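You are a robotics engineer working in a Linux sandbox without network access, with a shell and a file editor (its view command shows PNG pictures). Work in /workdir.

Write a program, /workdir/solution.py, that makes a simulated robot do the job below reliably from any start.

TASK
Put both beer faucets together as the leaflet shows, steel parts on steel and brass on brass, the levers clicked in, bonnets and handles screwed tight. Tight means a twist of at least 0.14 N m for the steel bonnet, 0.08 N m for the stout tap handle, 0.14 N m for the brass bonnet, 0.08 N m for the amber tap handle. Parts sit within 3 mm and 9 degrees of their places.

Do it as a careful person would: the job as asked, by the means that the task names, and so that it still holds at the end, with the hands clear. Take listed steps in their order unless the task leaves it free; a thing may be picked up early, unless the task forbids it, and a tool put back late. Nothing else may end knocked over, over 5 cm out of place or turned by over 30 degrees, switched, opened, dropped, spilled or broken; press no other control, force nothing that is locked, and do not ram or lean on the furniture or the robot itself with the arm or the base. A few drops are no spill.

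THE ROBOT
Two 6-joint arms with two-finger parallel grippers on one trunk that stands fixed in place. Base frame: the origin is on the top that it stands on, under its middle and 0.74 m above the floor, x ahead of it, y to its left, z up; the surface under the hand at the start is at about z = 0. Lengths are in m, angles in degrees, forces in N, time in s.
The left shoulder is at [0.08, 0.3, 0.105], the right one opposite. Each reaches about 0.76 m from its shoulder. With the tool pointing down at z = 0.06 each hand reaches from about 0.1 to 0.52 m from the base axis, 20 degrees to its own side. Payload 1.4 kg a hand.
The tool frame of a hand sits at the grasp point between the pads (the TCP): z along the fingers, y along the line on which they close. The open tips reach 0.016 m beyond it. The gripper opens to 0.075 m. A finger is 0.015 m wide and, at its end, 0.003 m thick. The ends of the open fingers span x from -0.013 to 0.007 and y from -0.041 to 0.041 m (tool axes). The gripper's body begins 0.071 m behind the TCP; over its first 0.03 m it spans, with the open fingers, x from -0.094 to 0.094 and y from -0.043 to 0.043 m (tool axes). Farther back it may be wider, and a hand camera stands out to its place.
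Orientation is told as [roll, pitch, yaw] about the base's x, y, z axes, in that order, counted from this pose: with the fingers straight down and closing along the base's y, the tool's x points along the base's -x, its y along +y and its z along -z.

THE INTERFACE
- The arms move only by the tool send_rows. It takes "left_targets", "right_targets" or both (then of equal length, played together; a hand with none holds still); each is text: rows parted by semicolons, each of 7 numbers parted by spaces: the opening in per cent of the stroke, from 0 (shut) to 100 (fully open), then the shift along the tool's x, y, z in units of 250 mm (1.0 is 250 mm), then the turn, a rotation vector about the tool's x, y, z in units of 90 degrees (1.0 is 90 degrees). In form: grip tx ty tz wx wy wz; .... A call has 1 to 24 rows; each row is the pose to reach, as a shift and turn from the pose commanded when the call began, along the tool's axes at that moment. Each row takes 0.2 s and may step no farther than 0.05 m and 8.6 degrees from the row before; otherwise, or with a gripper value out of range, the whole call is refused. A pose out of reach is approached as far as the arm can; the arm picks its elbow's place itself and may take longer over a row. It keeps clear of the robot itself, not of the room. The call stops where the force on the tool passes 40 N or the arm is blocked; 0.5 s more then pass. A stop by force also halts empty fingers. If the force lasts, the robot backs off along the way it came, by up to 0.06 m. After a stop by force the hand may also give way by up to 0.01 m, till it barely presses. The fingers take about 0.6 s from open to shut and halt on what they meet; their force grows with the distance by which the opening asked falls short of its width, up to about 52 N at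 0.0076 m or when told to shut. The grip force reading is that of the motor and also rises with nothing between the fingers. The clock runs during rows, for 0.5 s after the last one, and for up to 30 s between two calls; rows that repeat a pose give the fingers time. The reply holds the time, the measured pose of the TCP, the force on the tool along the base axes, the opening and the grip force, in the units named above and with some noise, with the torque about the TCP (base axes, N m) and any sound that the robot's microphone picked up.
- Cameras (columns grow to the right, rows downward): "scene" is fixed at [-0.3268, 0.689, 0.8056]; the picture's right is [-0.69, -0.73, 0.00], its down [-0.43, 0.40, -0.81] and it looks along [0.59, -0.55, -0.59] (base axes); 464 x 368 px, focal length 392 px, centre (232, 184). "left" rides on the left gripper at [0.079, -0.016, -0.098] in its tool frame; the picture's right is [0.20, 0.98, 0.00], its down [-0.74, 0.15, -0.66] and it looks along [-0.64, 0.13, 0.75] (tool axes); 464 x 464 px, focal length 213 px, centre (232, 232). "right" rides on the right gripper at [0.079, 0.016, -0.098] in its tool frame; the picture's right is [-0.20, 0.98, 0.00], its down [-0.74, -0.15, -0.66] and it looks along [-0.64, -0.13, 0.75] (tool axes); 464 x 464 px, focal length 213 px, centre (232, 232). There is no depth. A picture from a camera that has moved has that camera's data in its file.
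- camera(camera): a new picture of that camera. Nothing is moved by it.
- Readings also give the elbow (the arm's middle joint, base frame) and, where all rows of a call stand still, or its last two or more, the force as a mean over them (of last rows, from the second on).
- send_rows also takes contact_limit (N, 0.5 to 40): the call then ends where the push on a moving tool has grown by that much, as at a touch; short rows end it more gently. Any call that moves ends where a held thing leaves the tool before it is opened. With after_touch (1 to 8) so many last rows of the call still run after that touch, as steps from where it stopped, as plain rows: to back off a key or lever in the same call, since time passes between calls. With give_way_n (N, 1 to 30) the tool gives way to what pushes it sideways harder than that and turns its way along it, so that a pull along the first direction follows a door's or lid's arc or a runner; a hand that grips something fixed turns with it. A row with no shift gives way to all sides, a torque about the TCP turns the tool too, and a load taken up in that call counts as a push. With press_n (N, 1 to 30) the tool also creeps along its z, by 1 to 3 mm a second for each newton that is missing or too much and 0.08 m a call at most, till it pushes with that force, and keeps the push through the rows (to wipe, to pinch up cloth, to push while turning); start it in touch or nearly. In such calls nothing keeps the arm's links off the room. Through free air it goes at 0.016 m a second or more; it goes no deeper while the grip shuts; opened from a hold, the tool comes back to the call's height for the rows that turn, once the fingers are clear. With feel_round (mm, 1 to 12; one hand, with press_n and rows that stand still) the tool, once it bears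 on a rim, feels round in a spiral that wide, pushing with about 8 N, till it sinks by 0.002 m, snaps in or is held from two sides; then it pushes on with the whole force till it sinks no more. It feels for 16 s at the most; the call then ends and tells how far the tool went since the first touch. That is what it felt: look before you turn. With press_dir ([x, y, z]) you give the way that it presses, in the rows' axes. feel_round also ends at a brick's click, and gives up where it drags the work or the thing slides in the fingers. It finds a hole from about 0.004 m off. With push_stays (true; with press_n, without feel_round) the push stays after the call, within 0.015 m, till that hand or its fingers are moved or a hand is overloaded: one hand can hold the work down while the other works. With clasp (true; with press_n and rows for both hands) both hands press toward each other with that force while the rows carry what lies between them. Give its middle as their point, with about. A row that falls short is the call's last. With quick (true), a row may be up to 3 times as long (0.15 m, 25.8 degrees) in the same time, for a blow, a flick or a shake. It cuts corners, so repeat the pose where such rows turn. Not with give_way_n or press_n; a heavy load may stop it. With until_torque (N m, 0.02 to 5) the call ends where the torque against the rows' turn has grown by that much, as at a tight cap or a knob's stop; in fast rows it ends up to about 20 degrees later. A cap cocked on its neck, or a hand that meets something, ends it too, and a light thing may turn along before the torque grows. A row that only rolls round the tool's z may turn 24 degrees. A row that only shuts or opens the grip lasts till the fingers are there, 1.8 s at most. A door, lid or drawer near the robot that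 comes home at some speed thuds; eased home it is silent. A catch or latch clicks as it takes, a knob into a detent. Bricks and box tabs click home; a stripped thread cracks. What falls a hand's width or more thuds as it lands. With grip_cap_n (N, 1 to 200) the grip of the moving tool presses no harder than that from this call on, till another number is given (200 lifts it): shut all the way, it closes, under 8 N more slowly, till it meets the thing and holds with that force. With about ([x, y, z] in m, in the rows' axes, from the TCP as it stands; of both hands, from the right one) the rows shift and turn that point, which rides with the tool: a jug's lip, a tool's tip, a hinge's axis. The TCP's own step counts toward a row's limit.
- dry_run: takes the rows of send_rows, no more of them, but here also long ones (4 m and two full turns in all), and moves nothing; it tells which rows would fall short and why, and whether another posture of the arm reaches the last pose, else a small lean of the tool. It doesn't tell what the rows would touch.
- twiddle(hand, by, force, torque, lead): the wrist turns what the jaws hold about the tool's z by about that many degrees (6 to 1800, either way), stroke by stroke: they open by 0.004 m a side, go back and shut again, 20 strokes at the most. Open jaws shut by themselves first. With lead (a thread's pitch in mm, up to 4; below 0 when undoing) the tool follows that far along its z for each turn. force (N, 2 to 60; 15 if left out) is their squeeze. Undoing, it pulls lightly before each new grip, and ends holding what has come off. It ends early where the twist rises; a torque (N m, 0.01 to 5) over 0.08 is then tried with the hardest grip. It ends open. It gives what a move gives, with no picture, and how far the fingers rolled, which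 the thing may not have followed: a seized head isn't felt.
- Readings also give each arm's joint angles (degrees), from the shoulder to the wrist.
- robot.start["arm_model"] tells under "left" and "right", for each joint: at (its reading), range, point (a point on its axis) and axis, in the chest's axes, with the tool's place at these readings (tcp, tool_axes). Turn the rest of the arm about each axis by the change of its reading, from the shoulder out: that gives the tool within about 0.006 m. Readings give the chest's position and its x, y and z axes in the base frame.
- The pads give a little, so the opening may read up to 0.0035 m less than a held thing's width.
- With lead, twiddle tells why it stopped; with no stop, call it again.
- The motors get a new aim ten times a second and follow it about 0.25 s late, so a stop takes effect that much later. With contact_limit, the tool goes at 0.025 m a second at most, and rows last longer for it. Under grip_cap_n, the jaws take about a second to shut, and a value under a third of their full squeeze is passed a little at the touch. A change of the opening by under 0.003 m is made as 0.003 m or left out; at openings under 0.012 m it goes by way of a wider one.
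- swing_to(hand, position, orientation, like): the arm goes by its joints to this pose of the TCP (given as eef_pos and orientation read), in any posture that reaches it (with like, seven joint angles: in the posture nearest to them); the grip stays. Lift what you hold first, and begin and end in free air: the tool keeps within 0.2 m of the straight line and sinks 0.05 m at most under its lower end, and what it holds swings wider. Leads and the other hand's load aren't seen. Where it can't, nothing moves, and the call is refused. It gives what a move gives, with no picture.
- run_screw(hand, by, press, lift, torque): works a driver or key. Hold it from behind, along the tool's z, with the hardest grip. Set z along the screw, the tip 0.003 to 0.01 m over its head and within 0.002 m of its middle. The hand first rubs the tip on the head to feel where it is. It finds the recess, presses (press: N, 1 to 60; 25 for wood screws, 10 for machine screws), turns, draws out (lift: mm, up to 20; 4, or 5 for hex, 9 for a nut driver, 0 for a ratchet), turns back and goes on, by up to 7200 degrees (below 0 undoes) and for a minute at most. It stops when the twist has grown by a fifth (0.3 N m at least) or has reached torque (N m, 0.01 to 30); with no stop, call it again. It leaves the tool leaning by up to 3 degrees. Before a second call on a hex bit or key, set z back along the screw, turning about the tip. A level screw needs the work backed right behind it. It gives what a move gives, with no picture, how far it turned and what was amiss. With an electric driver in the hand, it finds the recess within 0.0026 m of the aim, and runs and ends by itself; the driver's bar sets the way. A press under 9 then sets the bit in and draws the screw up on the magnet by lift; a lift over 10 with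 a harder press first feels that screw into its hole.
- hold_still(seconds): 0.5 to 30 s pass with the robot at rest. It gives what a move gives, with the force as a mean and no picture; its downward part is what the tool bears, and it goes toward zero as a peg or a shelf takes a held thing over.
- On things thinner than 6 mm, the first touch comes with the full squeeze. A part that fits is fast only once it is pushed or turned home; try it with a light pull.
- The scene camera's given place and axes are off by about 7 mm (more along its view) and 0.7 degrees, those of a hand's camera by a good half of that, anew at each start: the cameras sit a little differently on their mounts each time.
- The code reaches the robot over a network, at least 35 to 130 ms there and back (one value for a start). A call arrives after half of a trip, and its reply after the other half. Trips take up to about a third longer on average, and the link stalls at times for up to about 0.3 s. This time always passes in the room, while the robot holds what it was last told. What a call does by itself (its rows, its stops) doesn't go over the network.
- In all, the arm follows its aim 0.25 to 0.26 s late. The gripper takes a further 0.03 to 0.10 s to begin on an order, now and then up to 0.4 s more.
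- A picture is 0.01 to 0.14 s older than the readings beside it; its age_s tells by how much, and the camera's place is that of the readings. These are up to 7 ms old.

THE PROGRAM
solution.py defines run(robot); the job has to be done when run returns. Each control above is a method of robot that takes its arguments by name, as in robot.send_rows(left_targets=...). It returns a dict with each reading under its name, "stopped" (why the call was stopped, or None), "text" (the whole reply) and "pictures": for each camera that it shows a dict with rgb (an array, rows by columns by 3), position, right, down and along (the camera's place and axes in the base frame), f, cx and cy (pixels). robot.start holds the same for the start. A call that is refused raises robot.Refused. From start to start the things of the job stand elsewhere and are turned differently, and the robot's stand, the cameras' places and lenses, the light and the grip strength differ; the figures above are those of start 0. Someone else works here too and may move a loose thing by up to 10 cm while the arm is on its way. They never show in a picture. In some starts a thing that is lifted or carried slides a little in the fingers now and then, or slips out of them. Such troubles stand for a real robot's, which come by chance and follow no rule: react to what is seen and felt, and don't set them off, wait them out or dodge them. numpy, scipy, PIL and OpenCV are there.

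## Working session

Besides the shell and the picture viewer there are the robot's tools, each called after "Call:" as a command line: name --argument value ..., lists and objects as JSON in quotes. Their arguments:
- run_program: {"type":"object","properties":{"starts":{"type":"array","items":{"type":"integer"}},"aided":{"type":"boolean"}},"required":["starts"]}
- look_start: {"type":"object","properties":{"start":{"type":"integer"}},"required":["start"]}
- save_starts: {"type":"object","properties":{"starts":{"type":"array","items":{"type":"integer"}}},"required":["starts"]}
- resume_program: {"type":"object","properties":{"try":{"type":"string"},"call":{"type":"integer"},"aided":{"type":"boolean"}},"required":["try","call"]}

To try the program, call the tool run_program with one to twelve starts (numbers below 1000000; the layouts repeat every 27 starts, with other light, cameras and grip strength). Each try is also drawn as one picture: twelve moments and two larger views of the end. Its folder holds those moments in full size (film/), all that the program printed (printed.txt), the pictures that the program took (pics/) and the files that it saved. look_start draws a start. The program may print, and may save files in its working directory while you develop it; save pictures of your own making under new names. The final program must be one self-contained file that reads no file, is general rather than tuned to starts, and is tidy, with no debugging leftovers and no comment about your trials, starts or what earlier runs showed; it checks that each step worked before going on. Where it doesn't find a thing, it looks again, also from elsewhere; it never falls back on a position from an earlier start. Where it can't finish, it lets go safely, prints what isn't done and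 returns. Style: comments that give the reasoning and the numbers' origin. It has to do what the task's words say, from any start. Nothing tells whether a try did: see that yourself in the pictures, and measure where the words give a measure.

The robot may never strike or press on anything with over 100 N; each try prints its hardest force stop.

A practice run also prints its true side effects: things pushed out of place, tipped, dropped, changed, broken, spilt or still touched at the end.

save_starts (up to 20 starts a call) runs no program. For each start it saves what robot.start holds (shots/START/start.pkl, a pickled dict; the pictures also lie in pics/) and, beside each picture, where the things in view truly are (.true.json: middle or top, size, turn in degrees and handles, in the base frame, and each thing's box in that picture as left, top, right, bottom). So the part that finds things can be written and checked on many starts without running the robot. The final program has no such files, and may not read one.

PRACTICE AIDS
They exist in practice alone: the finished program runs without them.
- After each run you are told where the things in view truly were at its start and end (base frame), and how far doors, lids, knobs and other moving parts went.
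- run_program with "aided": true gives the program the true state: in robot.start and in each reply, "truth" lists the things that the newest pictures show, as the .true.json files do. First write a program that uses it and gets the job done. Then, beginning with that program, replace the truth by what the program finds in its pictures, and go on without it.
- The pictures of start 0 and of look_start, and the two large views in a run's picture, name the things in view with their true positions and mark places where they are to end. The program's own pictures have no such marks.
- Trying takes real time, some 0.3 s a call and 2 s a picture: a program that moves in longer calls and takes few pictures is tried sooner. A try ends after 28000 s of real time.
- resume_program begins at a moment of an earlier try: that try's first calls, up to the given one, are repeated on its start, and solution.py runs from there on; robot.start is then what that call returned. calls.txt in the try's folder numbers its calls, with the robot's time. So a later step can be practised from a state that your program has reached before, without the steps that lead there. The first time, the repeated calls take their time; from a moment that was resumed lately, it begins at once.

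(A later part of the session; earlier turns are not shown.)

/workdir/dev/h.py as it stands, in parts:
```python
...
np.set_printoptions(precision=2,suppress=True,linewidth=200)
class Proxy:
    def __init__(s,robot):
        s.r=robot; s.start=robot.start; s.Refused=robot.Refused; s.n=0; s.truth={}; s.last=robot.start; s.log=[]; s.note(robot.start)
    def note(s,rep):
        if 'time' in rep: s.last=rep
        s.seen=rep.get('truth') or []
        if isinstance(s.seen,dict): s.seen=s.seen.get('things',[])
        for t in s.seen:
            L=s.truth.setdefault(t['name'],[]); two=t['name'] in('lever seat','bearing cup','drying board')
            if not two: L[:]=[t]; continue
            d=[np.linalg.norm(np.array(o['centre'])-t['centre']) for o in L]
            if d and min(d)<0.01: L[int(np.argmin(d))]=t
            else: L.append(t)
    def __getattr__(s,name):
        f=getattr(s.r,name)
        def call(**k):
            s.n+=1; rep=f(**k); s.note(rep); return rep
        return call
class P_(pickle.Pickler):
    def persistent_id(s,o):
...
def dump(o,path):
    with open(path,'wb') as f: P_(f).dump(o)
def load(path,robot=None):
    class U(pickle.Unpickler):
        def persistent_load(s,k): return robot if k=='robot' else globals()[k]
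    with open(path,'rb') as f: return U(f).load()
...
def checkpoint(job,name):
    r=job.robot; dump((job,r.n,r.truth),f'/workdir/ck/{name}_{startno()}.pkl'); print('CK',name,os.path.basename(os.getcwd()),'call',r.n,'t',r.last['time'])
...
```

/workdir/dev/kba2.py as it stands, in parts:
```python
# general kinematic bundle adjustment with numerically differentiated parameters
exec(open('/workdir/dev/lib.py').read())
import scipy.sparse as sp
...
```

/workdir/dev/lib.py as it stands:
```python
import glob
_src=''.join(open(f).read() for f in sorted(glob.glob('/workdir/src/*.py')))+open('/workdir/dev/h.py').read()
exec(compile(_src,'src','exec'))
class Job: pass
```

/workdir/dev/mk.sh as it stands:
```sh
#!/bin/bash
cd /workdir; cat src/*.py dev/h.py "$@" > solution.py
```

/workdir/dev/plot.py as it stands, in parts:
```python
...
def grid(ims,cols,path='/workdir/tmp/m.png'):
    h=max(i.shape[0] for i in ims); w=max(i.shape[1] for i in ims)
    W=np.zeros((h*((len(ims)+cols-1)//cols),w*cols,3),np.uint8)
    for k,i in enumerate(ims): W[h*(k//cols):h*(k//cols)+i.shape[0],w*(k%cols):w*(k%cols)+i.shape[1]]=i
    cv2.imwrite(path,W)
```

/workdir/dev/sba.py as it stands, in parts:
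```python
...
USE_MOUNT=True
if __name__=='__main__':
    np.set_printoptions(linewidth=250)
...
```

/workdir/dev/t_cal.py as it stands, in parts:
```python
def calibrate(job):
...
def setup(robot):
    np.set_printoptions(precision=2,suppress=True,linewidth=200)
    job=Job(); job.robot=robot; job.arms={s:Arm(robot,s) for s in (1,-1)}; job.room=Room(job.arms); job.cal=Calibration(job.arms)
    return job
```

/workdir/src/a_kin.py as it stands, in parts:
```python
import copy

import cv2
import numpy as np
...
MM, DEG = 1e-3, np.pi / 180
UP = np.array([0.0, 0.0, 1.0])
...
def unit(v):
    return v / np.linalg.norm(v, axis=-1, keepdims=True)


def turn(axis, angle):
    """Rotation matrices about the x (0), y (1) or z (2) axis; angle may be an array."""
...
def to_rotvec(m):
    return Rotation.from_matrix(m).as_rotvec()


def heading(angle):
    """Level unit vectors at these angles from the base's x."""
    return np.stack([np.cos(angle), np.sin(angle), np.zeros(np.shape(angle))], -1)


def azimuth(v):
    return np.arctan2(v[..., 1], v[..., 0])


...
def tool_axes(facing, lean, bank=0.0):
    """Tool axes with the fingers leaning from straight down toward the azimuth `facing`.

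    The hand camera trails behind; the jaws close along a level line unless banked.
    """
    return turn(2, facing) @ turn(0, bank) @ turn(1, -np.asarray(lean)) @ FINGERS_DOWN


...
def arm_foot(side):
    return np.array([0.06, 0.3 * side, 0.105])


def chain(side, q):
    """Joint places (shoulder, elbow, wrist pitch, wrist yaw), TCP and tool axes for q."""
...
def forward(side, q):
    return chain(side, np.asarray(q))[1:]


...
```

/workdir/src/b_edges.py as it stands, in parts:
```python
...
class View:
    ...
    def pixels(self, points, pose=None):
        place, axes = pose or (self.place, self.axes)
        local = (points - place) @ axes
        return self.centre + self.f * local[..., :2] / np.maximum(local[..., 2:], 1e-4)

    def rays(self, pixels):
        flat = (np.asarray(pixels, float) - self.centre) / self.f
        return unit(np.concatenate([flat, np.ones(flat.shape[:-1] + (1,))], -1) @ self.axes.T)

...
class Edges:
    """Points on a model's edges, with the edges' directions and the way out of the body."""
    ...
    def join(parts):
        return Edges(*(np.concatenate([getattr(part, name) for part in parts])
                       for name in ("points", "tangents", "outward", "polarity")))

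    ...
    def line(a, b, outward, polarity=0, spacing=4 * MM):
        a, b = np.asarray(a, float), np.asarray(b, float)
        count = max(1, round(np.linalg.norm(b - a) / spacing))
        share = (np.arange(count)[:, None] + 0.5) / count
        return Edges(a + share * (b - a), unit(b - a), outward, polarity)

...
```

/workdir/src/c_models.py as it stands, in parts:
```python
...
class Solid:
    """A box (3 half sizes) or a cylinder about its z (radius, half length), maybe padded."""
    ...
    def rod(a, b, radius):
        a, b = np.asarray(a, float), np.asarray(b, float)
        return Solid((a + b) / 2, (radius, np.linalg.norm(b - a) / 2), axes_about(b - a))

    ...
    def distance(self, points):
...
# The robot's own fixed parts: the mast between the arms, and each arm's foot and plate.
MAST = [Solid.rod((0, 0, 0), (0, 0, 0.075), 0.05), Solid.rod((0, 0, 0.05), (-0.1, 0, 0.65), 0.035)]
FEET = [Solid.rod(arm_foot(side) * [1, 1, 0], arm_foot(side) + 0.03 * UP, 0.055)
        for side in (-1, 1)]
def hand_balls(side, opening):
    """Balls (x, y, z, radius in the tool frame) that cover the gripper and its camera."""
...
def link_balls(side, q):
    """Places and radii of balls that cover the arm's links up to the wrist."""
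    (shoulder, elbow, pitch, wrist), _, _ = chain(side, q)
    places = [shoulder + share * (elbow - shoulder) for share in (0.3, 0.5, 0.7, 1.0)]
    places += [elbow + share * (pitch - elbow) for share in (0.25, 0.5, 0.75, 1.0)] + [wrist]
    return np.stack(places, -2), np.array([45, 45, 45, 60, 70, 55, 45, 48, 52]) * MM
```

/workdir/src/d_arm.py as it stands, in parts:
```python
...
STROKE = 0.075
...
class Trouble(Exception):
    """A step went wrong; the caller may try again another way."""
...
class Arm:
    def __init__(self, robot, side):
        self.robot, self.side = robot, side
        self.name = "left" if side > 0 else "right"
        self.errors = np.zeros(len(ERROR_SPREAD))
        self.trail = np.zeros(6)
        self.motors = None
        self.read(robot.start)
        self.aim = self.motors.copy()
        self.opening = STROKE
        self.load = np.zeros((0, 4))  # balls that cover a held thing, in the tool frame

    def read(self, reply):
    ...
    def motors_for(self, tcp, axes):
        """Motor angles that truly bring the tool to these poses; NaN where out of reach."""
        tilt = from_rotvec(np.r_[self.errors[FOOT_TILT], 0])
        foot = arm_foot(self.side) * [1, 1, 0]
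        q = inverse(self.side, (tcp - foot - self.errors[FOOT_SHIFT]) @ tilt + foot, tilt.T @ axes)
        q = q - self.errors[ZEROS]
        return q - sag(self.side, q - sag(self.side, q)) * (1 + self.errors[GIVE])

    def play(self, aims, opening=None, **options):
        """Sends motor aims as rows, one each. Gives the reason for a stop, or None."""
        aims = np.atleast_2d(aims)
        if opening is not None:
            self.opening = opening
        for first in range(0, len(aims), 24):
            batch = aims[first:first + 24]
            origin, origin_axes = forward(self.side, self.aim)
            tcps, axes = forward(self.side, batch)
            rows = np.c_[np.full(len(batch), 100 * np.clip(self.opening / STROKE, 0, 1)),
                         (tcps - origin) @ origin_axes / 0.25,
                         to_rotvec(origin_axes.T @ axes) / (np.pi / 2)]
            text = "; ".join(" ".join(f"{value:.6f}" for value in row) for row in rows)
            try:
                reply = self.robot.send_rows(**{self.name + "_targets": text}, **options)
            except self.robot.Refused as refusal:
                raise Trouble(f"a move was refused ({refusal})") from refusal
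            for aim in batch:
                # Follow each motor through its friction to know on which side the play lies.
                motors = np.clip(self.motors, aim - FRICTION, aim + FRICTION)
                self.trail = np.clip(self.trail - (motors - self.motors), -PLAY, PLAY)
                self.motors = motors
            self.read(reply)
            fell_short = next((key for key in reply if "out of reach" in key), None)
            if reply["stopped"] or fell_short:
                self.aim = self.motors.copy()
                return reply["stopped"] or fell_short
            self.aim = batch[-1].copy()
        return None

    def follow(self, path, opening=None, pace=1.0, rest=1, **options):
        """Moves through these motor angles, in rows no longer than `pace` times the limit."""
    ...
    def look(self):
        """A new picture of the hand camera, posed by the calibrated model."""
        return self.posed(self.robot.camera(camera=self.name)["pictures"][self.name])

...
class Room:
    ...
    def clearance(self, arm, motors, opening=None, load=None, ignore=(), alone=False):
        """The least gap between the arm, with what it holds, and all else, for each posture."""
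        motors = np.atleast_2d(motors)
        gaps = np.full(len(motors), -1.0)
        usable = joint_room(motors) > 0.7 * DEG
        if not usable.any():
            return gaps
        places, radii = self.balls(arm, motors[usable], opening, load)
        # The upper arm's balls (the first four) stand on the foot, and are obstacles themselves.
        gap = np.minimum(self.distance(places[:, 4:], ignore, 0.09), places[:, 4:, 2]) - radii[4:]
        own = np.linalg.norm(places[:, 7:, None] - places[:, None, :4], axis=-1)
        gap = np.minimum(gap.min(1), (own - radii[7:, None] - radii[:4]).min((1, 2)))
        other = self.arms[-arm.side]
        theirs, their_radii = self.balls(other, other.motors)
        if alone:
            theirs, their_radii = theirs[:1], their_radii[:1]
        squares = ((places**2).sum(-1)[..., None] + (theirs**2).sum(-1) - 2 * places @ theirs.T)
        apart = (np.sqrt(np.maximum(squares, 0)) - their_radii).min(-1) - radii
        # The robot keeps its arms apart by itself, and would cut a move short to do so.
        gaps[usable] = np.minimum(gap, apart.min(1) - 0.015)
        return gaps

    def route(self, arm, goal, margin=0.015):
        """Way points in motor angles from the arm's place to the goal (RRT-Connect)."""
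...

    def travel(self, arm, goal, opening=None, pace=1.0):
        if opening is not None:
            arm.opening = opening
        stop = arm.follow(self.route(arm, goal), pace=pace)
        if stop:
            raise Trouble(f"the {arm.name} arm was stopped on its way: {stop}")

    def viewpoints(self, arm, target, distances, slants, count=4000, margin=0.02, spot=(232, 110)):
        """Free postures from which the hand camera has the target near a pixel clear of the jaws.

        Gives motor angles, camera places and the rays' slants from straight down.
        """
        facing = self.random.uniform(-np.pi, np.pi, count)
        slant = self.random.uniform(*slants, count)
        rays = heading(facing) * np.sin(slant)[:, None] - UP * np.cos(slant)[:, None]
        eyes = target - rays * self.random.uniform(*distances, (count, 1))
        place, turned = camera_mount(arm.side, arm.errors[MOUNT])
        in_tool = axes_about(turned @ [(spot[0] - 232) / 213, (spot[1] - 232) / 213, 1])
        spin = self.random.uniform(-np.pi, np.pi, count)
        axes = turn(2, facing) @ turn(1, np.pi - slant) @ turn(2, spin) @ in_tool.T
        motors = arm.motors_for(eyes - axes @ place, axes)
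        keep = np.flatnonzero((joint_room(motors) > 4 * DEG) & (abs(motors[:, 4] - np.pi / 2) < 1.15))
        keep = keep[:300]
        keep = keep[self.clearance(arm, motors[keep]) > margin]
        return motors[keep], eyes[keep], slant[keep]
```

Call:
resume_program --try "010_start0" --call 60

```text
start 0: the program ran to its end; ended at 339 s after 1702 calls; force stops 0; side effects: none; picture: runs/013_start0/film.png
truly, at the start (base frame, m): bearing cup middle [0.45, 0.145, 0.006], turned -171.0 degrees; lever seat middle [0.326, -0.376, 0.005], turned -149.0 degrees; steel lever middle [0.339, -0.099, 0.009], turned -74.0 degrees; steel bonnet middle [0.179, -0.209, 0.009], turned 149.0 degrees; stout tap handle middle [0.168, 0.202, 0.012], turned -19.0 degrees; brass lever middle [0.295, 0.218, 0.007], turned -65.0 degrees; brass bonnet middle [0.394, 0.18, 0.009], turned -73.0 degrees; amber tap handle middle [0.402, -0.305, 0.011], turned -30.0 degrees; drying board middle [0.36, 0.305, 0.014], turned -90.0 degrees; drying board middle [0.338, -0.228, 0.014], turned -76.0 degrees; faucet parts card middle [0.581, -0.264, 0.142], turned -99.0 degrees; leaflet middle [0.597, 0.41, 0.133], turned -77.0 degrees
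truly, at the end (base frame, m): bearing cup middle [0.45, 0.145, 0.006], turned -171.0 degrees; steel lever middle [0.339, -0.099, 0.009], turned -74.0 degrees; steel bonnet middle [0.179, -0.209, 0.009], turned 149.0 degrees; stout tap handle middle [0.168, 0.202, 0.012], turned -19.0 degrees; brass lever middle [0.295, 0.218, 0.007], turned -65.0 degrees; brass bonnet middle [0.394, 0.18, 0.009], turned -73.0 degrees; drying board middle [0.36, 0.305, 0.014], turned -90.0 degrees; drying board middle [0.338, -0.228, 0.014], turned -76.0 degrees; leaflet middle [0.597, 0.41, 0.133], turned -77.0 degrees; faucet parts card middle [0.581, -0.264, 0.142], turned -99.0 degrees
```

```bash
cd /workdir; cat > dev/dry.py <<'E'
exec(open('/workdir/dev/lib.py').read())
import re,collections
from dev.plot import *
D=pickle.load(open('runs/013_start0/dry.pkl','rb'))
print(collections.Counter((p,re.search(r'row \d+: ([^;]*)',t).group(1) if t else None) for p,_,_,t in D))
rows=[]
for ph,path,oth,t in D:
    k=int(re.search(r'row (\d+)',t).group(1))-1 if t else 24
    why=re.search(r'row \d+: ([^;]*)',t).group(1) if t else None
    rows.append((ph,path,oth,k,why))
def balls(side,q):
    h=hand_balls(side,0.075); tcp,ax=forward(side,q); L,r=link_balls(side,q)
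    return np.concatenate([L,tcp[...,None,:]+h[:,:3]@ax.swapaxes(-1,-2)],-2),np.r_[r,h[:,3]]
def gaps(q,oth):
    P,r=balls(1,q); O,ro=balls(-1,oth)
    own=(np.linalg.norm(P[:,7:,None]-P[:,None,:4],axis=-1)-r[7:,None]-r[:4]).min((1,2))
    f=lambda S:np.min([s.distance(P[:,4:])-r[4:] for s in S],(0,2))
    ot=(np.linalg.norm(P[:,:,None]-O,axis=-1)-r[:,None]-ro).min((1,2))
    return np.stack([own,f(FEET[1:]),f(MAST[:1]),f(MAST[1:]),ot],1)
if __name__=='__main__':
  ok=[];bad=[]
  for ph,path,oth,k,why in rows:
    if why and 'body' not in why and 'other' not in why: continue
    g=gaps(path,oth)
    if k>0: ok+=list(g[:k])
    if k<24: bad.append(g[k])
  ok=np.array(ok)*1e3; bad=np.array(bad)*1e3
  for j,n in enumerate(['own','foot','mastball','mast','other']):
    b=bad[bad.argmin(1)==j,j]; print(n,len(b),'bad pct',np.percentile(b,[5,50,90,98,100]) if len(b) else '','ok pct',np.percentile(ok[:,j],[0,0.1,1,3]))
E
python3 dev/dry.py
```

```text
Counter({(0, None): 694, (0, "the arm would meet the robot's body"): 444, (1, 'the arm would meet the other arm'): 173, (2, 'the arm would meet the other arm'): 159, (2, None): 91, (1, None): 76, (0, 'joint 6 at its end (1 is at the shoulder)'): 44, (0, 'joint 4 at its end (1 is at the shoulder)'): 9, (0, 'joint 4, 6 at its end (1 is at the shoulder)'): 6, (0, 'the arm would meet the other arm'): 3, (1, 'joint 4 at its end (1 is at the shoulder)'): 1})
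own 79 bad pct [-23.2   -8.46   3.     8.23  26.83] ok pct [-21.11 -14.2    3.75  18.83]
foot 159 bad pct [-14.18   1.76  27.17  35.19  43.46] ok pct [-25.42  -5.36  11.6   25.98]
mastball 54 bad pct [-28.7  -13.76   9.81  52.13  60.52] ok pct [-26.3   -0.43  31.06  64.3 ]
mast 155 bad pct [-55.35 -24.95  -0.98  11.14  29.62] ok pct [-71.99 -23.97  10.7   48.26]
other 332 bad pct [-41.02 -22.76  -7.19  10.09  28.08] ok pct [-48.54 -31.49 -18.99  -1.1 ]
```

```bash
cd /workdir; cat > dev/dry2.py <<'E'
exec(open('/workdir/dev/dry.py').read().split("if __name__")[0])
from scipy.optimize import minimize
Q=[];Y=[];O=[]
for ph,path,oth,k,why in rows:
    if why and 'body' not in why and 'other' not in why: continue
    for j in ([k-1,k-2] if k<24 else [23,20]):
        if j>=0: Q.append(path[j]); Y.append(1); O.append(oth)
    if k<24: Q.append(path[k]); Y.append(-1); O.append(oth)
Q=np.array(Q);Y=np.array(Y);O=np.array(O)
P0=dict(ua_r=45,ua_r2=45,ua_x=0,el_r=50,fa_r=40,fa_r0=45,fa_x=0,fa_x0=0,p_r=42,w_r=42,m_r=36,m_z=-140,sh_r=55,sh_w=10,ft_r=50,ft_h=70,mb_r=50,mb_h=60,mb_x=0,ma_x=0,ma_z=50,mt_x=-100,mt_y=0,ma_r=30,pad=5,cam_r=24,cam_x=87,cam_z=-107,body_r=20,fin=0,opad=5)
K=list(P0)
def model(side,q,d):
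    (sh,el,pi,wr),tcp,ax=chain(side,q); yaw=turn(2,-side*q[:,0]); ua=yaw@turn(1,q[:,1]); fa=yaw@turn(1,q[:,1]+q[:,2])
    up=[sh+s*(el-sh)+ua[...,0]*d['ua_x'] for s in(.15,.3,.45,.6,.8)]+[el]; ur=list(np.linspace(d['ua_r'],d['ua_r2'],5))+[d['el_r']]
    up+=[sh+s*yaw[...,1]*d['sh_w'] for s in(-1,1)]; ur+=[d['sh_r']]*2
    lo=[el+s*(pi-el)+fa[...,0]*(d['fa_x0']+(d['fa_x']-d['fa_x0'])*s) for s in(.25,.4,.55,.7,.85)]+[pi,(pi+wr)/2,wr]; lr=list(np.linspace(d['fa_r0'],d['fa_r'],5))+[d['p_r'],(d['p_r']+d['w_r'])/2,d['w_r']]
    h=hand_balls(side,0.075); h[:-14,3]+=d['fin']; h[-14:-5,3]=d['body_r']; h[-5:-3,3]=d['m_r']; h[-4,2]=d['m_z']; h[-3]=d['cam_x'],-.018*side,d['cam_z'],d['cam_r']
    h=h[np.r_[0,3,13,15,16,18,19,22,23,26,36,38,39,41,42,45,46:60] if len(h)==60 else slice(None)]
    return np.stack(up,1),np.array(ur),np.concatenate([np.stack(lo,1),tcp[:,None]+h[:,:3]@ax.swapaxes(-1,-2)],1),np.r_[lr,h[:,3]]
UO,IO=np.unique(O,axis=0,return_inverse=True)
def gap(x):
    d=dict(zip(K,x*MM)); U,ur,L,lr=model(1,Q,d)
    own=(np.linalg.norm(L[:,5:,None]-U[:,None],axis=-1)-lr[5:,None]-ur).min((1,2))
    f=lambda s,P=L,r=lr:(s.distance(P)-r).min(1)
    foot=f(Solid.rod((.06,.3,0),(.06,.3,d['ft_h']),d['ft_r'])); mb=f(Solid.rod((d['mb_x'],0,0),(d['mb_x'],0,d['mb_h']),d['mb_r']))
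    ma=f(Solid.rod((d['ma_x'],0,d['ma_z']),(d['mt_x'],d['mt_y'],.65),d['ma_r']))
    a,ar,b,br=model(-1,UO,d); B=np.concatenate([a,b],1)[IO.ravel()]; ot=(np.sqrt(np.maximum((L**2).sum(-1)[:,:,None]+(B**2).sum(-1)[:,None]-2*L@B.swapaxes(1,2),0))-lr[:,None]-np.r_[ar,br]).min((1,2))-d['opad']
    return np.stack([own,foot,mb,ma,ot],1)/MM-x[K.index('pad')]
x0=np.array(list(P0.values()),float)
def res(x):
    g=gap(x).min(1); return np.r_[np.maximum(0,2-Y*g)/2,(x-x0)/15]
print(len(hand_balls(1,.075)))
r=least_squares(res,x0,loss='soft_l1',max_nfev=40,diff_step=None,x_scale=10); x=r.x
print(' '.join('%s=%.0f'%z for z in zip(K,x)))
g=gap(x)
for j,n in enumerate(['own','foot','mastball','mast','other']):
    b=g[(Y<0)&(g.argmin(1)==j),j]; print(n,len(b),'bad pct',np.percentile(b,[5,50,90,98,100]) if len(b) else '','ok pct',np.percentile(g[Y>0,j],[0,0.1,1,3]))
E
time python3 dev/dry2.py | tail -7
```

```text
60
ua_r=94 ua_r2=87 ua_x=-50 el_r=50 fa_r=-19 fa_r0=60 fa_x=3 fa_x0=17 p_r=69 w_r=58 m_r=11 m_z=17 sh_r=53 sh_w=-0 ft_r=43 ft_h=70 mb_r=60 mb_h=55 mb_x=-6 ma_x=15 ma_z=54 mt_x=-220 mt_y=48 ma_r=27 pad=-6 cam_r=15 cam_x=88 cam_z=-111 body_r=16 fin=3 opad=-16
own 237 bad pct [-10.48  -2.65  15.59  29.11  39.24] ok pct [-19.63  -8.38  -2.56   0.95]
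foot 1 bad pct [-4.67 -4.67 -4.67 -4.67 -4.67] ok pct [ 4.61 15.29 30.07 41.39]
mastball 48 bad pct [-18.08  -7.18   0.42  52.24  53.48] ok pct [-8.79 -1.    5.82 17.86]
mast 155 bad pct [-26.88  -7.91   8.03  23.34  32.62] ok pct [-16.75  -9.94  -0.8    8.43]
other 338 bad pct [-21.86  -3.77  12.12  24.26  45.91] ok pct [-13.59 -10.97  -4.67  -0.22]
real	1m36.686s
user	1m24.332s
sys	0m14.853s
```

```bash
cd /workdir; cat > src/c_shapes.py <<'E'


# ======================================================================================
# The parts are all turned on a lathe. A shape is its profile: (height, radius) corners in
# mm from the end that goes down, measured from close pictures.
# ======================================================================================

class Shape:
    def __init__(self, profile, creases=()):
        self.profile = np.array(profile, float) * MM
        self.creases = np.array(creases, float).reshape(-1, 2) * MM  # circles on the top face
        self.length, self.radius = self.profile.max(0)

    def radius_at(self, height):
        return np.interp(height, *self.profile.T)

    def covers(self, points, margin=0.0):
        """Whether points in the shape's frame lie inside it."""
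        return ((np.hypot(points[..., 0], points[..., 1]) < self.radius_at(points[..., 2]) + margin)
                & (points[..., 2] > -margin) & (points[..., 2] < self.length + margin))

    def edges(self, eye, spacing):
        """The outline, and the creases in view, seen from a point in the shape's frame."""
        off_axis, toward = np.hypot(eye[0], eye[1]) + 1e-9, azimuth(eye)
        heights, radii = self.profile.T
        slopes = np.diff(radii) / np.diff(heights)
        # Each band between two corners faces the eye within this angle to either side.
        facing = np.arccos(np.clip((radii[1:] + slopes * (eye[2] - heights[1:])) / off_axis, -1, 1))
        facing = np.r_[np.pi * (eye[2] < 0), facing, np.pi * (eye[2] > self.length)]
        parts = []

        def arc(height, radius, low, high):
            count = round((high - low) * radius / spacing)
            angles = low + (high - low) * (np.arange(count) + 0.5) / max(count, 1)
            out = heading(toward + np.r_[angles, -angles])
            parts.append(Edges(radius * out + height * UP, np.cross(UP, out), out))

        for k, (height, radius) in enumerate(self.profile):
            if k in (0, len(slopes)) or slopes[k] < slopes[k - 1]:
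                arc(height, radius, *sorted(facing[k:k + 2]))
            if k < len(slopes) and 0 < facing[k + 1] < np.pi:
                for out in heading(toward + np.array([-1, 1]) * facing[k + 1]):
                    a, b = radii[k:k + 2, None] * out + heights[k:k + 2, None] * UP
                    if np.linalg.norm(b - a) > spacing / 2:
                        parts.append(Edges.line(a, b, out, 0, spacing))
        edges = Edges.join(parts)
        # Where the profile narrows again, the part hides some of its own outline.
        way = unit(eye - edges.points)[:, None] * np.arange(2, 30, 2)[:, None] * MM
        parts = [edges[~self.covers(edges.points[:, None] + way, -0.2 * MM).any(1)]]
        for height, radius in self.creases if eye[2] > self.length else ():
            arc(height, radius, 0, np.pi)
        return Edges.join(parts)


def ring(height, radius, chamfer, creases):
    return Shape([(0, radius - chamfer), (chamfer, radius), (height - chamfer, radius),
                  (height, radius - chamfer)], creases)


def ball(middle, radius, first, last):
    return [(middle - radius * np.cos(angle), radius * np.sin(angle))
            for angle in np.linspace(first, last, 8) * DEG]
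E
cat > dev/t2.py <<'E'
def truth_solids(job,skip=()):
    for name,L in job.robot.truth.items():
        for k,t in enumerate(L):
            c=np.array(t['centre']); s=np.array(t['size']); key=f'{name}{k}'
            job.room.solids.pop(key,None)
            if key in skip: continue
            if t['tilt']>45:
                d=heading(t['yaw']*DEG)*s[2]/2; job.room.solids[key]=[Solid.rod(c-d,c+d,s[0]/2)]
            else: job.room.solids[key]=[Solid(c,s/2,turn(2,t['yaw']*DEG))]
def run(robot):
    job=setup(Proxy(robot)); calibrate(job); job.views=[]
    truth_solids(job); job.room.solids.pop('cards'); checkpoint(job,'cal')
    shots=[]
    for name,L in list(job.robot.truth.items()):
        for k,t in enumerate(list(L)):
            if name in('leaflet','faucet parts card'): continue
            c=np.array(t['centre']); arm=job.arms[1 if c[1]>0 else -1]; used=[]
            big=max(t['size'])
            for sl in [(10,30),(30,45),(40,55),(50,65)]:
                m,e,s=job.room.viewpoints(arm,c,(0.06+big*0.5,0.11+big*0.5),np.array(sl)*DEG,count=30000,margin=0.012,spot=(232,130))
                if not len(m): continue
                d=unit(e-c); score=np.linalg.norm(e-c,axis=1)+0.005*abs(m-arm.motors).max(1)
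                if used: score-=0.05*np.linalg.norm(d[:,None]-np.array(used),axis=-1).min(1)
                j=np.argmin(score)
                try: job.room.travel(arm,m[j])
                except Trouble as ex: print(ex); continue
                v=arm.look(); shots.append((name,k,t,v)); used.append(d[j])
            job.room.travel(arm,arm.motors_for(np.array([0.28,0.36*arm.side,0.2]),tool_axes(0.2*arm.side,30*DEG)))
    dump(shots,'shots.pkl'); print(len(shots))
E
python3 - <<'E'
s=open('/workdir/src/d_arm.py').read()
a=s.index('            batch = aims[first:first + 24]'); b=s.index('            except self.robot.Refused')
s=s[:a]+'''            batch = aims[first:first + 24]
            try:
                reply = self.robot.send_rows(**self.rows(batch), **options)
'''+s[b:]
s=s.replace('''    def play(self, aims''','''    def rows(self, aims):
        origin, origin_axes = forward(self.side, self.aim)
        tcps, axes = forward(self.side, aims)
        rows = np.c_[np.full(len(aims), 100 * np.clip(self.opening / STROKE, 0, 1)),
                     (tcps - origin) @ origin_axes / 0.25,
                     to_rotvec(origin_axes.T @ axes) / (np.pi / 2)]
        return {self.name + "_targets": "; ".join(" ".join(f"{value:.6f}" for value in row)
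                                                  for row in rows)}

    def balks_at(self, path):
        """The first posture on this path that the robot would refuse to take, or None."""
        knots = np.r_[[self.aim], path]
        lengths = np.r_[0, np.cumsum(abs(np.diff(knots, axis=0)).max(1) + 1e-6)]
        count = int(np.clip(lengths[-1] / (6 * DEG), 1, 24 - len(path)))
        stops = np.union1d(np.linspace(0, lengths[-1], count + 1), lengths)[1:]
        aims = np.stack([np.interp(stops, lengths, joint) for joint in knots.T], 1)
        try:
            row = re.search(r"fall short: row (\\d+)", self.robot.dry_run(**self.rows(aims))["text"])
        except self.robot.Refused:
            return None  # too long to be tried at once; the move itself will tell
        return aims[int(row.group(1)) - 1] if row else None

    def play(self, aims''')
s=s.replace('''        self.load = np.zeros((0, 4))''','''        self.refused = np.zeros((0, 6))  # postures in which the robot would meet itself
        self.load = np.zeros((0, 4))''')
s=s.replace('''        gap = np.minimum(gap.min(1), (own - radii[7:, None] - radii[:4]).min((1, 2)))
''','''        gap = np.minimum(gap.min(1), (own - radii[7:, None] - radii[:4]).min((1, 2)))
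        for posture in arm.refused:
            gap = np.minimum(gap, 0.25 * (np.linalg.norm(motors[usable] - posture, axis=1) - 5 * DEG))
''')
a=s.index('    def travel('); b=s.index('    def viewpoints')
s=s[:a]+'''    def travel(self, arm, goal, opening=None, pace=1.0):
        """Moves to the goal. The robot keeps more room to itself than the balls do, so ask it."""
        if opening is not None:
            arm.opening = opening
        arm.refused = arm.refused[:0]
        try:
            for _ in range(8):
                path = self.route(arm, goal)
                refused = arm.balks_at(path)
                if refused is None:
                    break
                if abs(refused - goal).max() < 4 * DEG:
                    raise Trouble("the arm would meet the robot there")
                arm.refused = np.r_[arm.refused, [refused]]
            else:
                raise Trouble("no way past the robot itself")
        finally:
            arm.refused = arm.refused[:0]
        stop = arm.follow(path, pace=pace)
        if stop:
            raise Trouble(f"the {arm.name} arm was stopped on its way: {stop}")

'''+s[b:]
open('/workdir/src/d_arm.py','w').write(s)
s=open('/workdir/src/a_kin.py').read().replace('import copy\n','import copy\nimport re\n'); open('/workdir/src/a_kin.py','w').write(s)
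s=open('/workdir/src/c_models.py').read()
s=s.replace('''MAST = [Solid.rod((0, 0, 0), (0, 0, 0.075), 0.05), Solid.rod((0, 0, 0.05), (-0.1, 0, 0.65), 0.035)]''','''MAST = [Solid.rod((0, 0, 0), (0, 0, 0.065), 0.06), Solid.rod((0.01, 0, 0.05), (-0.2, 0, 0.65), 0.04)]''').replace("arm_foot(side) + 0.03 * UP, 0.055)","arm_foot(side) + 0.03 * UP, 0.065)")
open('/workdir/src/c_models.py','w').write(s)
E
dev/mk.sh dev/t_cal.py dev/t2.py
```

```text
(no output)
```

Call:
run_program --starts '[0,1]' --aided true

```text
start 0: the program crashed; ended at 13 s after 19 calls; force stops 0; side effects: none; picture: runs/014_start0/film.png
truly, at the start (base frame, m): bearing cup middle [0.45, 0.145, 0.006], turned -171.0 degrees; lever seat middle [0.326, -0.376, 0.005], turned -149.0 degrees; steel lever middle [0.339, -0.099, 0.009], turned -74.0 degrees; steel bonnet middle [0.179, -0.209, 0.009], turned 149.0 degrees; stout tap handle middle [0.168, 0.202, 0.012], turned -19.0 degrees; brass lever middle [0.295, 0.218, 0.007], turned -65.0 degrees; brass bonnet middle [0.394, 0.18, 0.009], turned -73.0 degrees; amber tap handle middle [0.402, -0.305, 0.011], turned -30.0 degrees; drying board middle [0.36, 0.305, 0.014], turned -90.0 degrees; drying board middle [0.338, -0.228, 0.014], turned -76.0 degrees; faucet parts card middle [0.581, -0.264, 0.142], turned -99.0 degrees; leaflet middle [0.597, 0.41, 0.133], turned -77.0 degrees
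truly, at the end (base frame, m): lever seat middle [0.326, -0.376, 0.005], turned -149.0 degrees; bearing cup middle [0.218, -0.126, 0.006], turned -71.0 degrees; brass collar middle [0.434, -0.065, 0.007], turned 50.0 degrees; steel lever middle [0.339, -0.099, 0.009], turned -74.0 degrees; steel bonnet middle [0.179, -0.209, 0.009], turned 149.0 degrees; stout tap handle middle [0.168, 0.202, 0.012], turned -19.0 degrees; brass lever middle [0.295, 0.218, 0.007], turned -65.0 degrees; brass bonnet middle [0.394, 0.18, 0.009], turned -73.0 degrees; amber tap handle middle [0.402, -0.305, 0.011], turned -30.0 degrees; drying board middle [0.338, -0.228, 0.014], turned -76.0 degrees; faucet parts card middle [0.581, -0.264, 0.142], turned -99.0 degrees; drying board middle [0.36, 0.305, 0.014], turned -90.0 degrees
Traceback (most recent call last):
  File "solution.py", line 1111, in run
    job=setup(Proxy(robot)); calibrate(job); job.views=[]
                             ~~~~~~~~~^^^^^
  File "solution.py", line 1084, in calibrate
    room.travel(arm,motors[k]); used.append(motors[k])
    ~~~~~~~~~~~^^^^^^^^^^^^^^^
  File "solution.py", line 841, in travel
    raise Trouble("no way past the robot itself")
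<run_path>.Trouble: no way past the robot itself

start 1: the program crashed; ended at 16 s after 22 calls; force stops 0; side effects: none; picture: runs/014_start1/film.png
truly, at the start (base frame, m): lever seat middle [0.424, 0.169, 0.005], turned 100.0 degrees; steel collar middle [0.44, 0.054, 0.007], turned 103.0 degrees; lever seat middle [0.482, -0.186, 0.005], turned 127.0 degrees; bearing cup middle [0.5, -0.296, 0.006], turned 45.0 degrees; steel bonnet middle [0.133, -0.151, 0.009], turned 83.0 degrees; stout tap handle middle [0.147, 0.002, 0.013], turned 138.0 degrees; brass lever middle [0.217, 0.132, 0.007], turned 0.0 degrees; brass bonnet middle [0.28, 0.133, 0.009], turned 102.0 degrees; amber tap handle middle [0.332, -0.225, 0.011], turned -107.0 degrees; drying board middle [0.36, -0.305, 0.014], turned -90.0 degrees; drying board middle [0.36, 0.205, 0.014], turned -90.0 degrees; leaflet middle [0.597, 0.315, 0.133], turned -78.0 degrees; faucet parts card middle [0.614, -0.28, 0.142], turned -89.0 degrees
truly, at the end (base frame, m): lever seat middle [0.482, -0.186, 0.005], turned 127.0 degrees; bearing cup middle [0.5, -0.296, 0.006], turned 45.0 degrees; steel bonnet middle [0.133, -0.151, 0.009], turned 83.0 degrees; stout tap handle middle [0.147, 0.002, 0.013], turned 138.0 degrees; brass lever middle [0.217, 0.132, 0.007], turned 0.0 degrees; brass bonnet middle [0.28, 0.133, 0.009], turned 102.0 degrees; amber tap handle middle [0.332, -0.225, 0.011], turned -107.0 degrees; drying board middle [0.36, -0.305, 0.014], turned -90.0 degrees; faucet parts card middle [0.614, -0.28, 0.142], turned -89.0 degrees; drying board middle [0.36, 0.205, 0.014], turned -90.0 degrees
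Traceback (most recent call last):
  File "solution.py", line 1111, in run
    job=setup(Proxy(robot)); calibrate(job); job.views=[]
                             ~~~~~~~~~^^^^^
  File "solution.py", line 1084, in calibrate
    room.travel(arm,motors[k]); used.append(motors[k])
    ~~~~~~~~~~~^^^^^^^^^^^^^^^
  File "solution.py", line 841, in travel
    raise Trouble("no way past the robot itself")
<run_path>.Trouble: no way past the robot itself
```

```bash
cd /workdir; python3 - <<'E'
s=open('dev/h.py').read()
s=s.replace("s.n+=1; rep=f(**k); s.note(rep); return rep","""s.n+=1; rep=f(**k); s.note(rep)
            if name=='dry_run' and 'short' in rep['text'] and VERBOSE: print('DRY',rep['text'][:260],len(str(k).split(';')),str(k).split(';')[-1])
            return rep""").replace("class Proxy:","VERBOSE=True\nclass Proxy:")
open('dev/h.py','w').write(s)
E
cat > dev/t3.py <<'E'
def run(robot):
    job=setup(Proxy(robot))
    try: calibrate(job)
    except Trouble as e: print(e,job.arms[1].aim/DEG)
E
dev/mk.sh dev/t_cal.py dev/t3.py
```

```text
(no output)
```

Call:
run_program --starts '[0]' --aided true

```text
start 0: the program ran to its end; ended at 9 s after 12 calls; force stops 0; side effects: none; picture: runs/015_start0/film.png
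truly, at the start (base frame, m): bearing cup middle [0.45, 0.145, 0.006], turned -171.0 degrees; lever seat middle [0.326, -0.376, 0.005], turned -149.0 degrees; steel lever middle [0.339, -0.099, 0.009], turned -74.0 degrees; steel bonnet middle [0.179, -0.209, 0.009], turned 149.0 degrees; stout tap handle middle [0.168, 0.202, 0.012], turned -19.0 degrees; brass lever middle [0.295, 0.218, 0.007], turned -65.0 degrees; brass bonnet middle [0.394, 0.18, 0.009], turned -73.0 degrees; amber tap handle middle [0.402, -0.305, 0.011], turned -30.0 degrees; drying board middle [0.36, 0.305, 0.014], turned -90.0 degrees; drying board middle [0.338, -0.228, 0.014], turned -76.0 degrees; faucet parts card middle [0.581, -0.264, 0.142], turned -99.0 degrees; leaflet middle [0.597, 0.41, 0.133], turned -77.0 degrees
truly, at the end (base frame, m): lever seat middle [0.326, -0.376, 0.005], turned -149.0 degrees; bearing cup middle [0.218, -0.126, 0.006], turned -71.0 degrees; brass collar middle [0.434, -0.065, 0.007], turned 50.0 degrees; steel lever middle [0.339, -0.099, 0.009], turned -74.0 degrees; steel bonnet middle [0.179, -0.209, 0.009], turned 149.0 degrees; stout tap handle middle [0.168, 0.202, 0.012], turned -19.0 degrees; brass lever middle [0.295, 0.218, 0.007], turned -65.0 degrees; brass bonnet middle [0.394, 0.18, 0.009], turned -73.0 degrees; amber tap handle middle [0.402, -0.305, 0.011], turned -30.0 degrees; drying board middle [0.338, -0.228, 0.014], turned -76.0 degrees; faucet parts card middle [0.581, -0.264, 0.142], turned -99.0 degrees; drying board middle [0.36, 0.305, 0.014], turned -90.0 degrees
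DRY left hand would fall short: row 19 (row 19: the arm would meet the robot's body; short by 0.007 m and 321.0 degrees; another posture of the arm reaches the last pose) 19  100.000000 0.634840 -0.133652 -0.006098 0.674618 -0.278107 -1.766181'}
the arm would meet the robot there [45.03 20.9  67.86 83.97 91.1  12.66]
```

```bash
cd /workdir; python3 - <<'E'
s=open('/workdir/src/d_arm.py').read()
s=s.replace('''        rows = np.c_[np.full(len(aims), 100 * np.clip(self.opening / STROKE, 0, 1)),
                     (tcps - origin) @ origin_axes / 0.25,
                     to_rotvec(origin_axes.T @ axes) / (np.pi / 2)]
''','''        turns = to_rotvec(origin_axes.T @ axes)
        for k in range(1, len(turns)):
            if np.linalg.norm(turns[k] - turns[k - 1]) > np.pi:  # go on past half a turn
                turns[k] -= 2 * np.pi * unit(turns[k])
        rows = np.c_[np.full(len(aims), 100 * np.clip(self.opening / STROKE, 0, 1)),
                     (tcps - origin) @ origin_axes / 0.25, turns / (np.pi / 2)]
''')
open('/workdir/src/d_arm.py','w').write(s)
E
dev/mk.sh dev/t_cal.py dev/t2.py
```

```text
(no output)
```

Call:
run_program --starts '[0,1]' --aided true

```text
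start 0: the program ran to its end; ended at 359 s after 248 calls; force stops 0; side effects: none; picture: runs/016_start0/film.png
truly, at the start (base frame, m): bearing cup middle [0.45, 0.145, 0.006], turned -171.0 degrees; lever seat middle [0.326, -0.376, 0.005], turned -149.0 degrees; steel lever middle [0.339, -0.099, 0.009], turned -74.0 degrees; steel bonnet middle [0.179, -0.209, 0.009], turned 149.0 degrees; stout tap handle middle [0.168, 0.202, 0.012], turned -19.0 degrees; brass lever middle [0.295, 0.218, 0.007], turned -65.0 degrees; brass bonnet middle [0.394, 0.18, 0.009], turned -73.0 degrees; amber tap handle middle [0.402, -0.305, 0.011], turned -30.0 degrees; drying board middle [0.36, 0.305, 0.014], turned -90.0 degrees; drying board middle [0.338, -0.228, 0.014], turned -76.0 degrees; faucet parts card middle [0.581, -0.264, 0.142], turned -99.0 degrees; leaflet middle [0.597, 0.41, 0.133], turned -77.0 degrees
truly, at the end (base frame, m): lever seat middle [0.326, -0.376, 0.005], turned -149.0 degrees; steel bonnet middle [0.179, -0.209, 0.009], turned 149.0 degrees; stout tap handle middle [0.168, 0.202, 0.012], turned -19.0 degrees; brass lever middle [0.295, 0.218, 0.007], turned -65.0 degrees; brass bonnet middle [0.394, 0.18, 0.009], turned -73.0 degrees; amber tap handle middle [0.402, -0.305, 0.011], turned -30.0 degrees; drying board middle [0.36, 0.305, 0.014], turned -90.0 degrees; drying board middle [0.338, -0.228, 0.014], turned -76.0 degrees; faucet parts card middle [0.581, -0.264, 0.142], turned -99.0 degrees; leaflet middle [0.597, 0.41, 0.133], turned -77.0 degrees
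left 12 13 cost 127/84
right 12 12 cost 195/156
stand [281.41  49.67  -0.26]
[-1.99  0.61 -4.04  0.16  0.1  -0.03  0.31  0.47  0.55 -2.82  0.78 -2.88 -0.05 -3.75  1.28 -0.16 -1.48]
[ 0.37 -2.2   1.43  0.37  0.2   0.03 -0.03  0.15 -0.42 -0.96  1.27 -0.81  0.04  3.69 -1.02  0.15 -0.8 ]
CK cal 016_start0 call 85 t 115.7
DRY right hand would fall short: row 13 (row 13: the arm would meet the robot's body; short by 0.005 m and 3.0 degrees; no clear posture reaches the last pose from here; it does with the tool turned by [-11.0, 9.0, 4.0] degrees about the base axes) 13  100.000000 0.936943 0.569961 0.261114 -0.636787 0.053356 -1.580605'}
the arm would meet the robot there
DRY left hand would fall short: row 1, 2, 3 (row 1: the arm would meet the robot's body; short by 0.014 m and 4.0 degrees; another posture of the arm reaches the last pose) 23  100.000000 0.227621 0.046440 -0.069633 -0.476060 0.130011 -1.613154'}
41

start 1: the program ran to its end; ended at 384 s after 258 calls; force stops 0; side effects: none; picture: runs/016_start1/film.png
truly, at the start (base frame, m): lever seat middle [0.424, 0.169, 0.005], turned 100.0 degrees; steel collar middle [0.44, 0.054, 0.007], turned 103.0 degrees; lever seat middle [0.482, -0.186, 0.005], turned 127.0 degrees; bearing cup middle [0.5, -0.296, 0.006], turned 45.0 degrees; steel bonnet middle [0.133, -0.151, 0.009], turned 83.0 degrees; stout tap handle middle [0.147, 0.002, 0.013], turned 138.0 degrees; brass lever middle [0.217, 0.132, 0.007], turned 0.0 degrees; brass bonnet middle [0.28, 0.133, 0.009], turned 102.0 degrees; amber tap handle middle [0.332, -0.225, 0.011], turned -107.0 degrees; drying board middle [0.36, -0.305, 0.014], turned -90.0 degrees; drying board middle [0.36, 0.205, 0.014], turned -90.0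 degrees; leaflet middle [0.597, 0.315, 0.133], turned -78.0 degrees; faucet parts card middle [0.614, -0.28, 0.142], turned -89.0 degrees
truly, at the end (base frame, m): steel collar middle [0.44, 0.054, 0.007], turned 103.0 degrees; lever seat middle [0.482, -0.186, 0.005], turned 127.0 degrees; bearing cup middle [0.5, -0.296, 0.006], turned 45.0 degrees; brass collar middle [0.467, -0.103, 0.007], turned 86.0 degrees; steel lever middle [0.423, 0.018, 0.007], turned -154.0 degrees; steel bonnet middle [0.133, -0.151, 0.009], turned 83.0 degrees; stout tap handle middle [0.147, 0.002, 0.013], turned 138.0 degrees; brass lever middle [0.217, 0.132, 0.007], turned 0.0 degrees; brass bonnet middle [0.28, 0.133, 0.009], turned 102.0 degrees; amber tap handle middle [0.332, -0.225, 0.011], turned -107.0 degrees; drying board middle [0.36, -0.305, 0.014], turned -90.0 degrees; drying board middle [0.36, 0.205, 0.014], turned -90.0 degrees; leaflet middle [0.597, 0.315, 0.133], turned -78.0 degrees; faucet parts card middle [0.614, -0.28, 0.142], turned -89.0 degrees
left 12 12 cost 76/84
right 12 12 cost 225/156
stand [275.58 -45.99   0.16]
[ 4.27 -2.49 -2.4  -0.14 -0.65  0.33 -0.45  0.69 -1.07  1.13 -0.26 -2.69  0.01  0.98 -2.95  0.05 -1.01]
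[ 3.32  3.21 -1.32  0.05 -0.04  0.37 -0.27  0.15 -0.54  0.05 -1.92  2.22 -0.02 -0.95 -0.7  -0.27 -0.65]
CK cal 016_start1 call 80 t 110.7
DRY right hand would fall short: row 2, 3, 4 (row 2: the arm would meet the robot's body; short by 0.005 m and 3.0 degrees; another posture of the arm reaches the last pose) 23  100.000000 0.300518 0.143562 -0.136040 -1.224177 -0.108434 -1.481621'}
45
```

```bash
cd /workdir; cat > dev/shp.py <<'E'
exec(open('/workdir/dev/lib.py').read())
from dev.plot import grid
S=[]
for s in(0,1): S+=[(s,*x) for x in load(f'runs/016_start{s}/shots.pkl')]
def crop(v,c,half,n=300,ax=None,hh=None):
    ray=unit(c-v.place); right=unit(np.cross(ray,UP)) if ax is None else unit(ax-ray*(ax@ray)); down=np.cross(ray,right)
    hh=hh or half; g=np.linspace(-half,half,n); m=int(n*hh/half); g2=np.linspace(-hh,hh,m); P=c+g[None,:,None]*right+g2[:,None,None]*down
    im=cv2.remap(v.rgb,v.pixels(P).astype(np.float32),None,cv2.INTER_CUBIC).clip(0,255).astype(np.uint8)[...,::-1].copy()
    def to(px):
        r=v.rays(px); X=v.place+r*(((c-v.place)@ray)/(r@ray))[:,None]-c
        return np.c_[(X@right+half)/(2*half)*(n-1),(X@down+hh)/(2*hh)*(m-1)]
    return im,to
if __name__=='__main__':
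    ims=[]
    for s,name,k,t,v in S:
        if t['tilt']<45: continue
        c=np.array(t['centre']); ax=heading(t['yaw']*DEG)*np.sin(t['tilt']*DEG)+UP*np.cos(t['tilt']*DEG); ray=unit(c-v.place)
        if abs(ray@ax)>0.62: continue
        half=t['size'][2]*0.58; im,to=crop(v,c,half,600,ax,half/3.2)
        for j in range(-60,61,5):
            p=to(v.pixels((c+ax*j*MM)[None]))[0]; cv2.line(im,(int(p[0]),0),(int(p[0]),14 if j%10==0 else 7),(0,0,255) if j else (0,255,255))
        cv2.putText(im,'%d %s d%.0f s%.0f'%(s,name[:12],np.linalg.norm(v.place-c)*1e3,np.degrees(np.arccos(-ray[2]))),(2,180),0,0.42,(0,255,255)); ims.append(im)
    grid(ims,3)
E
python3 dev/shp.py
```

```text
(no output)
```

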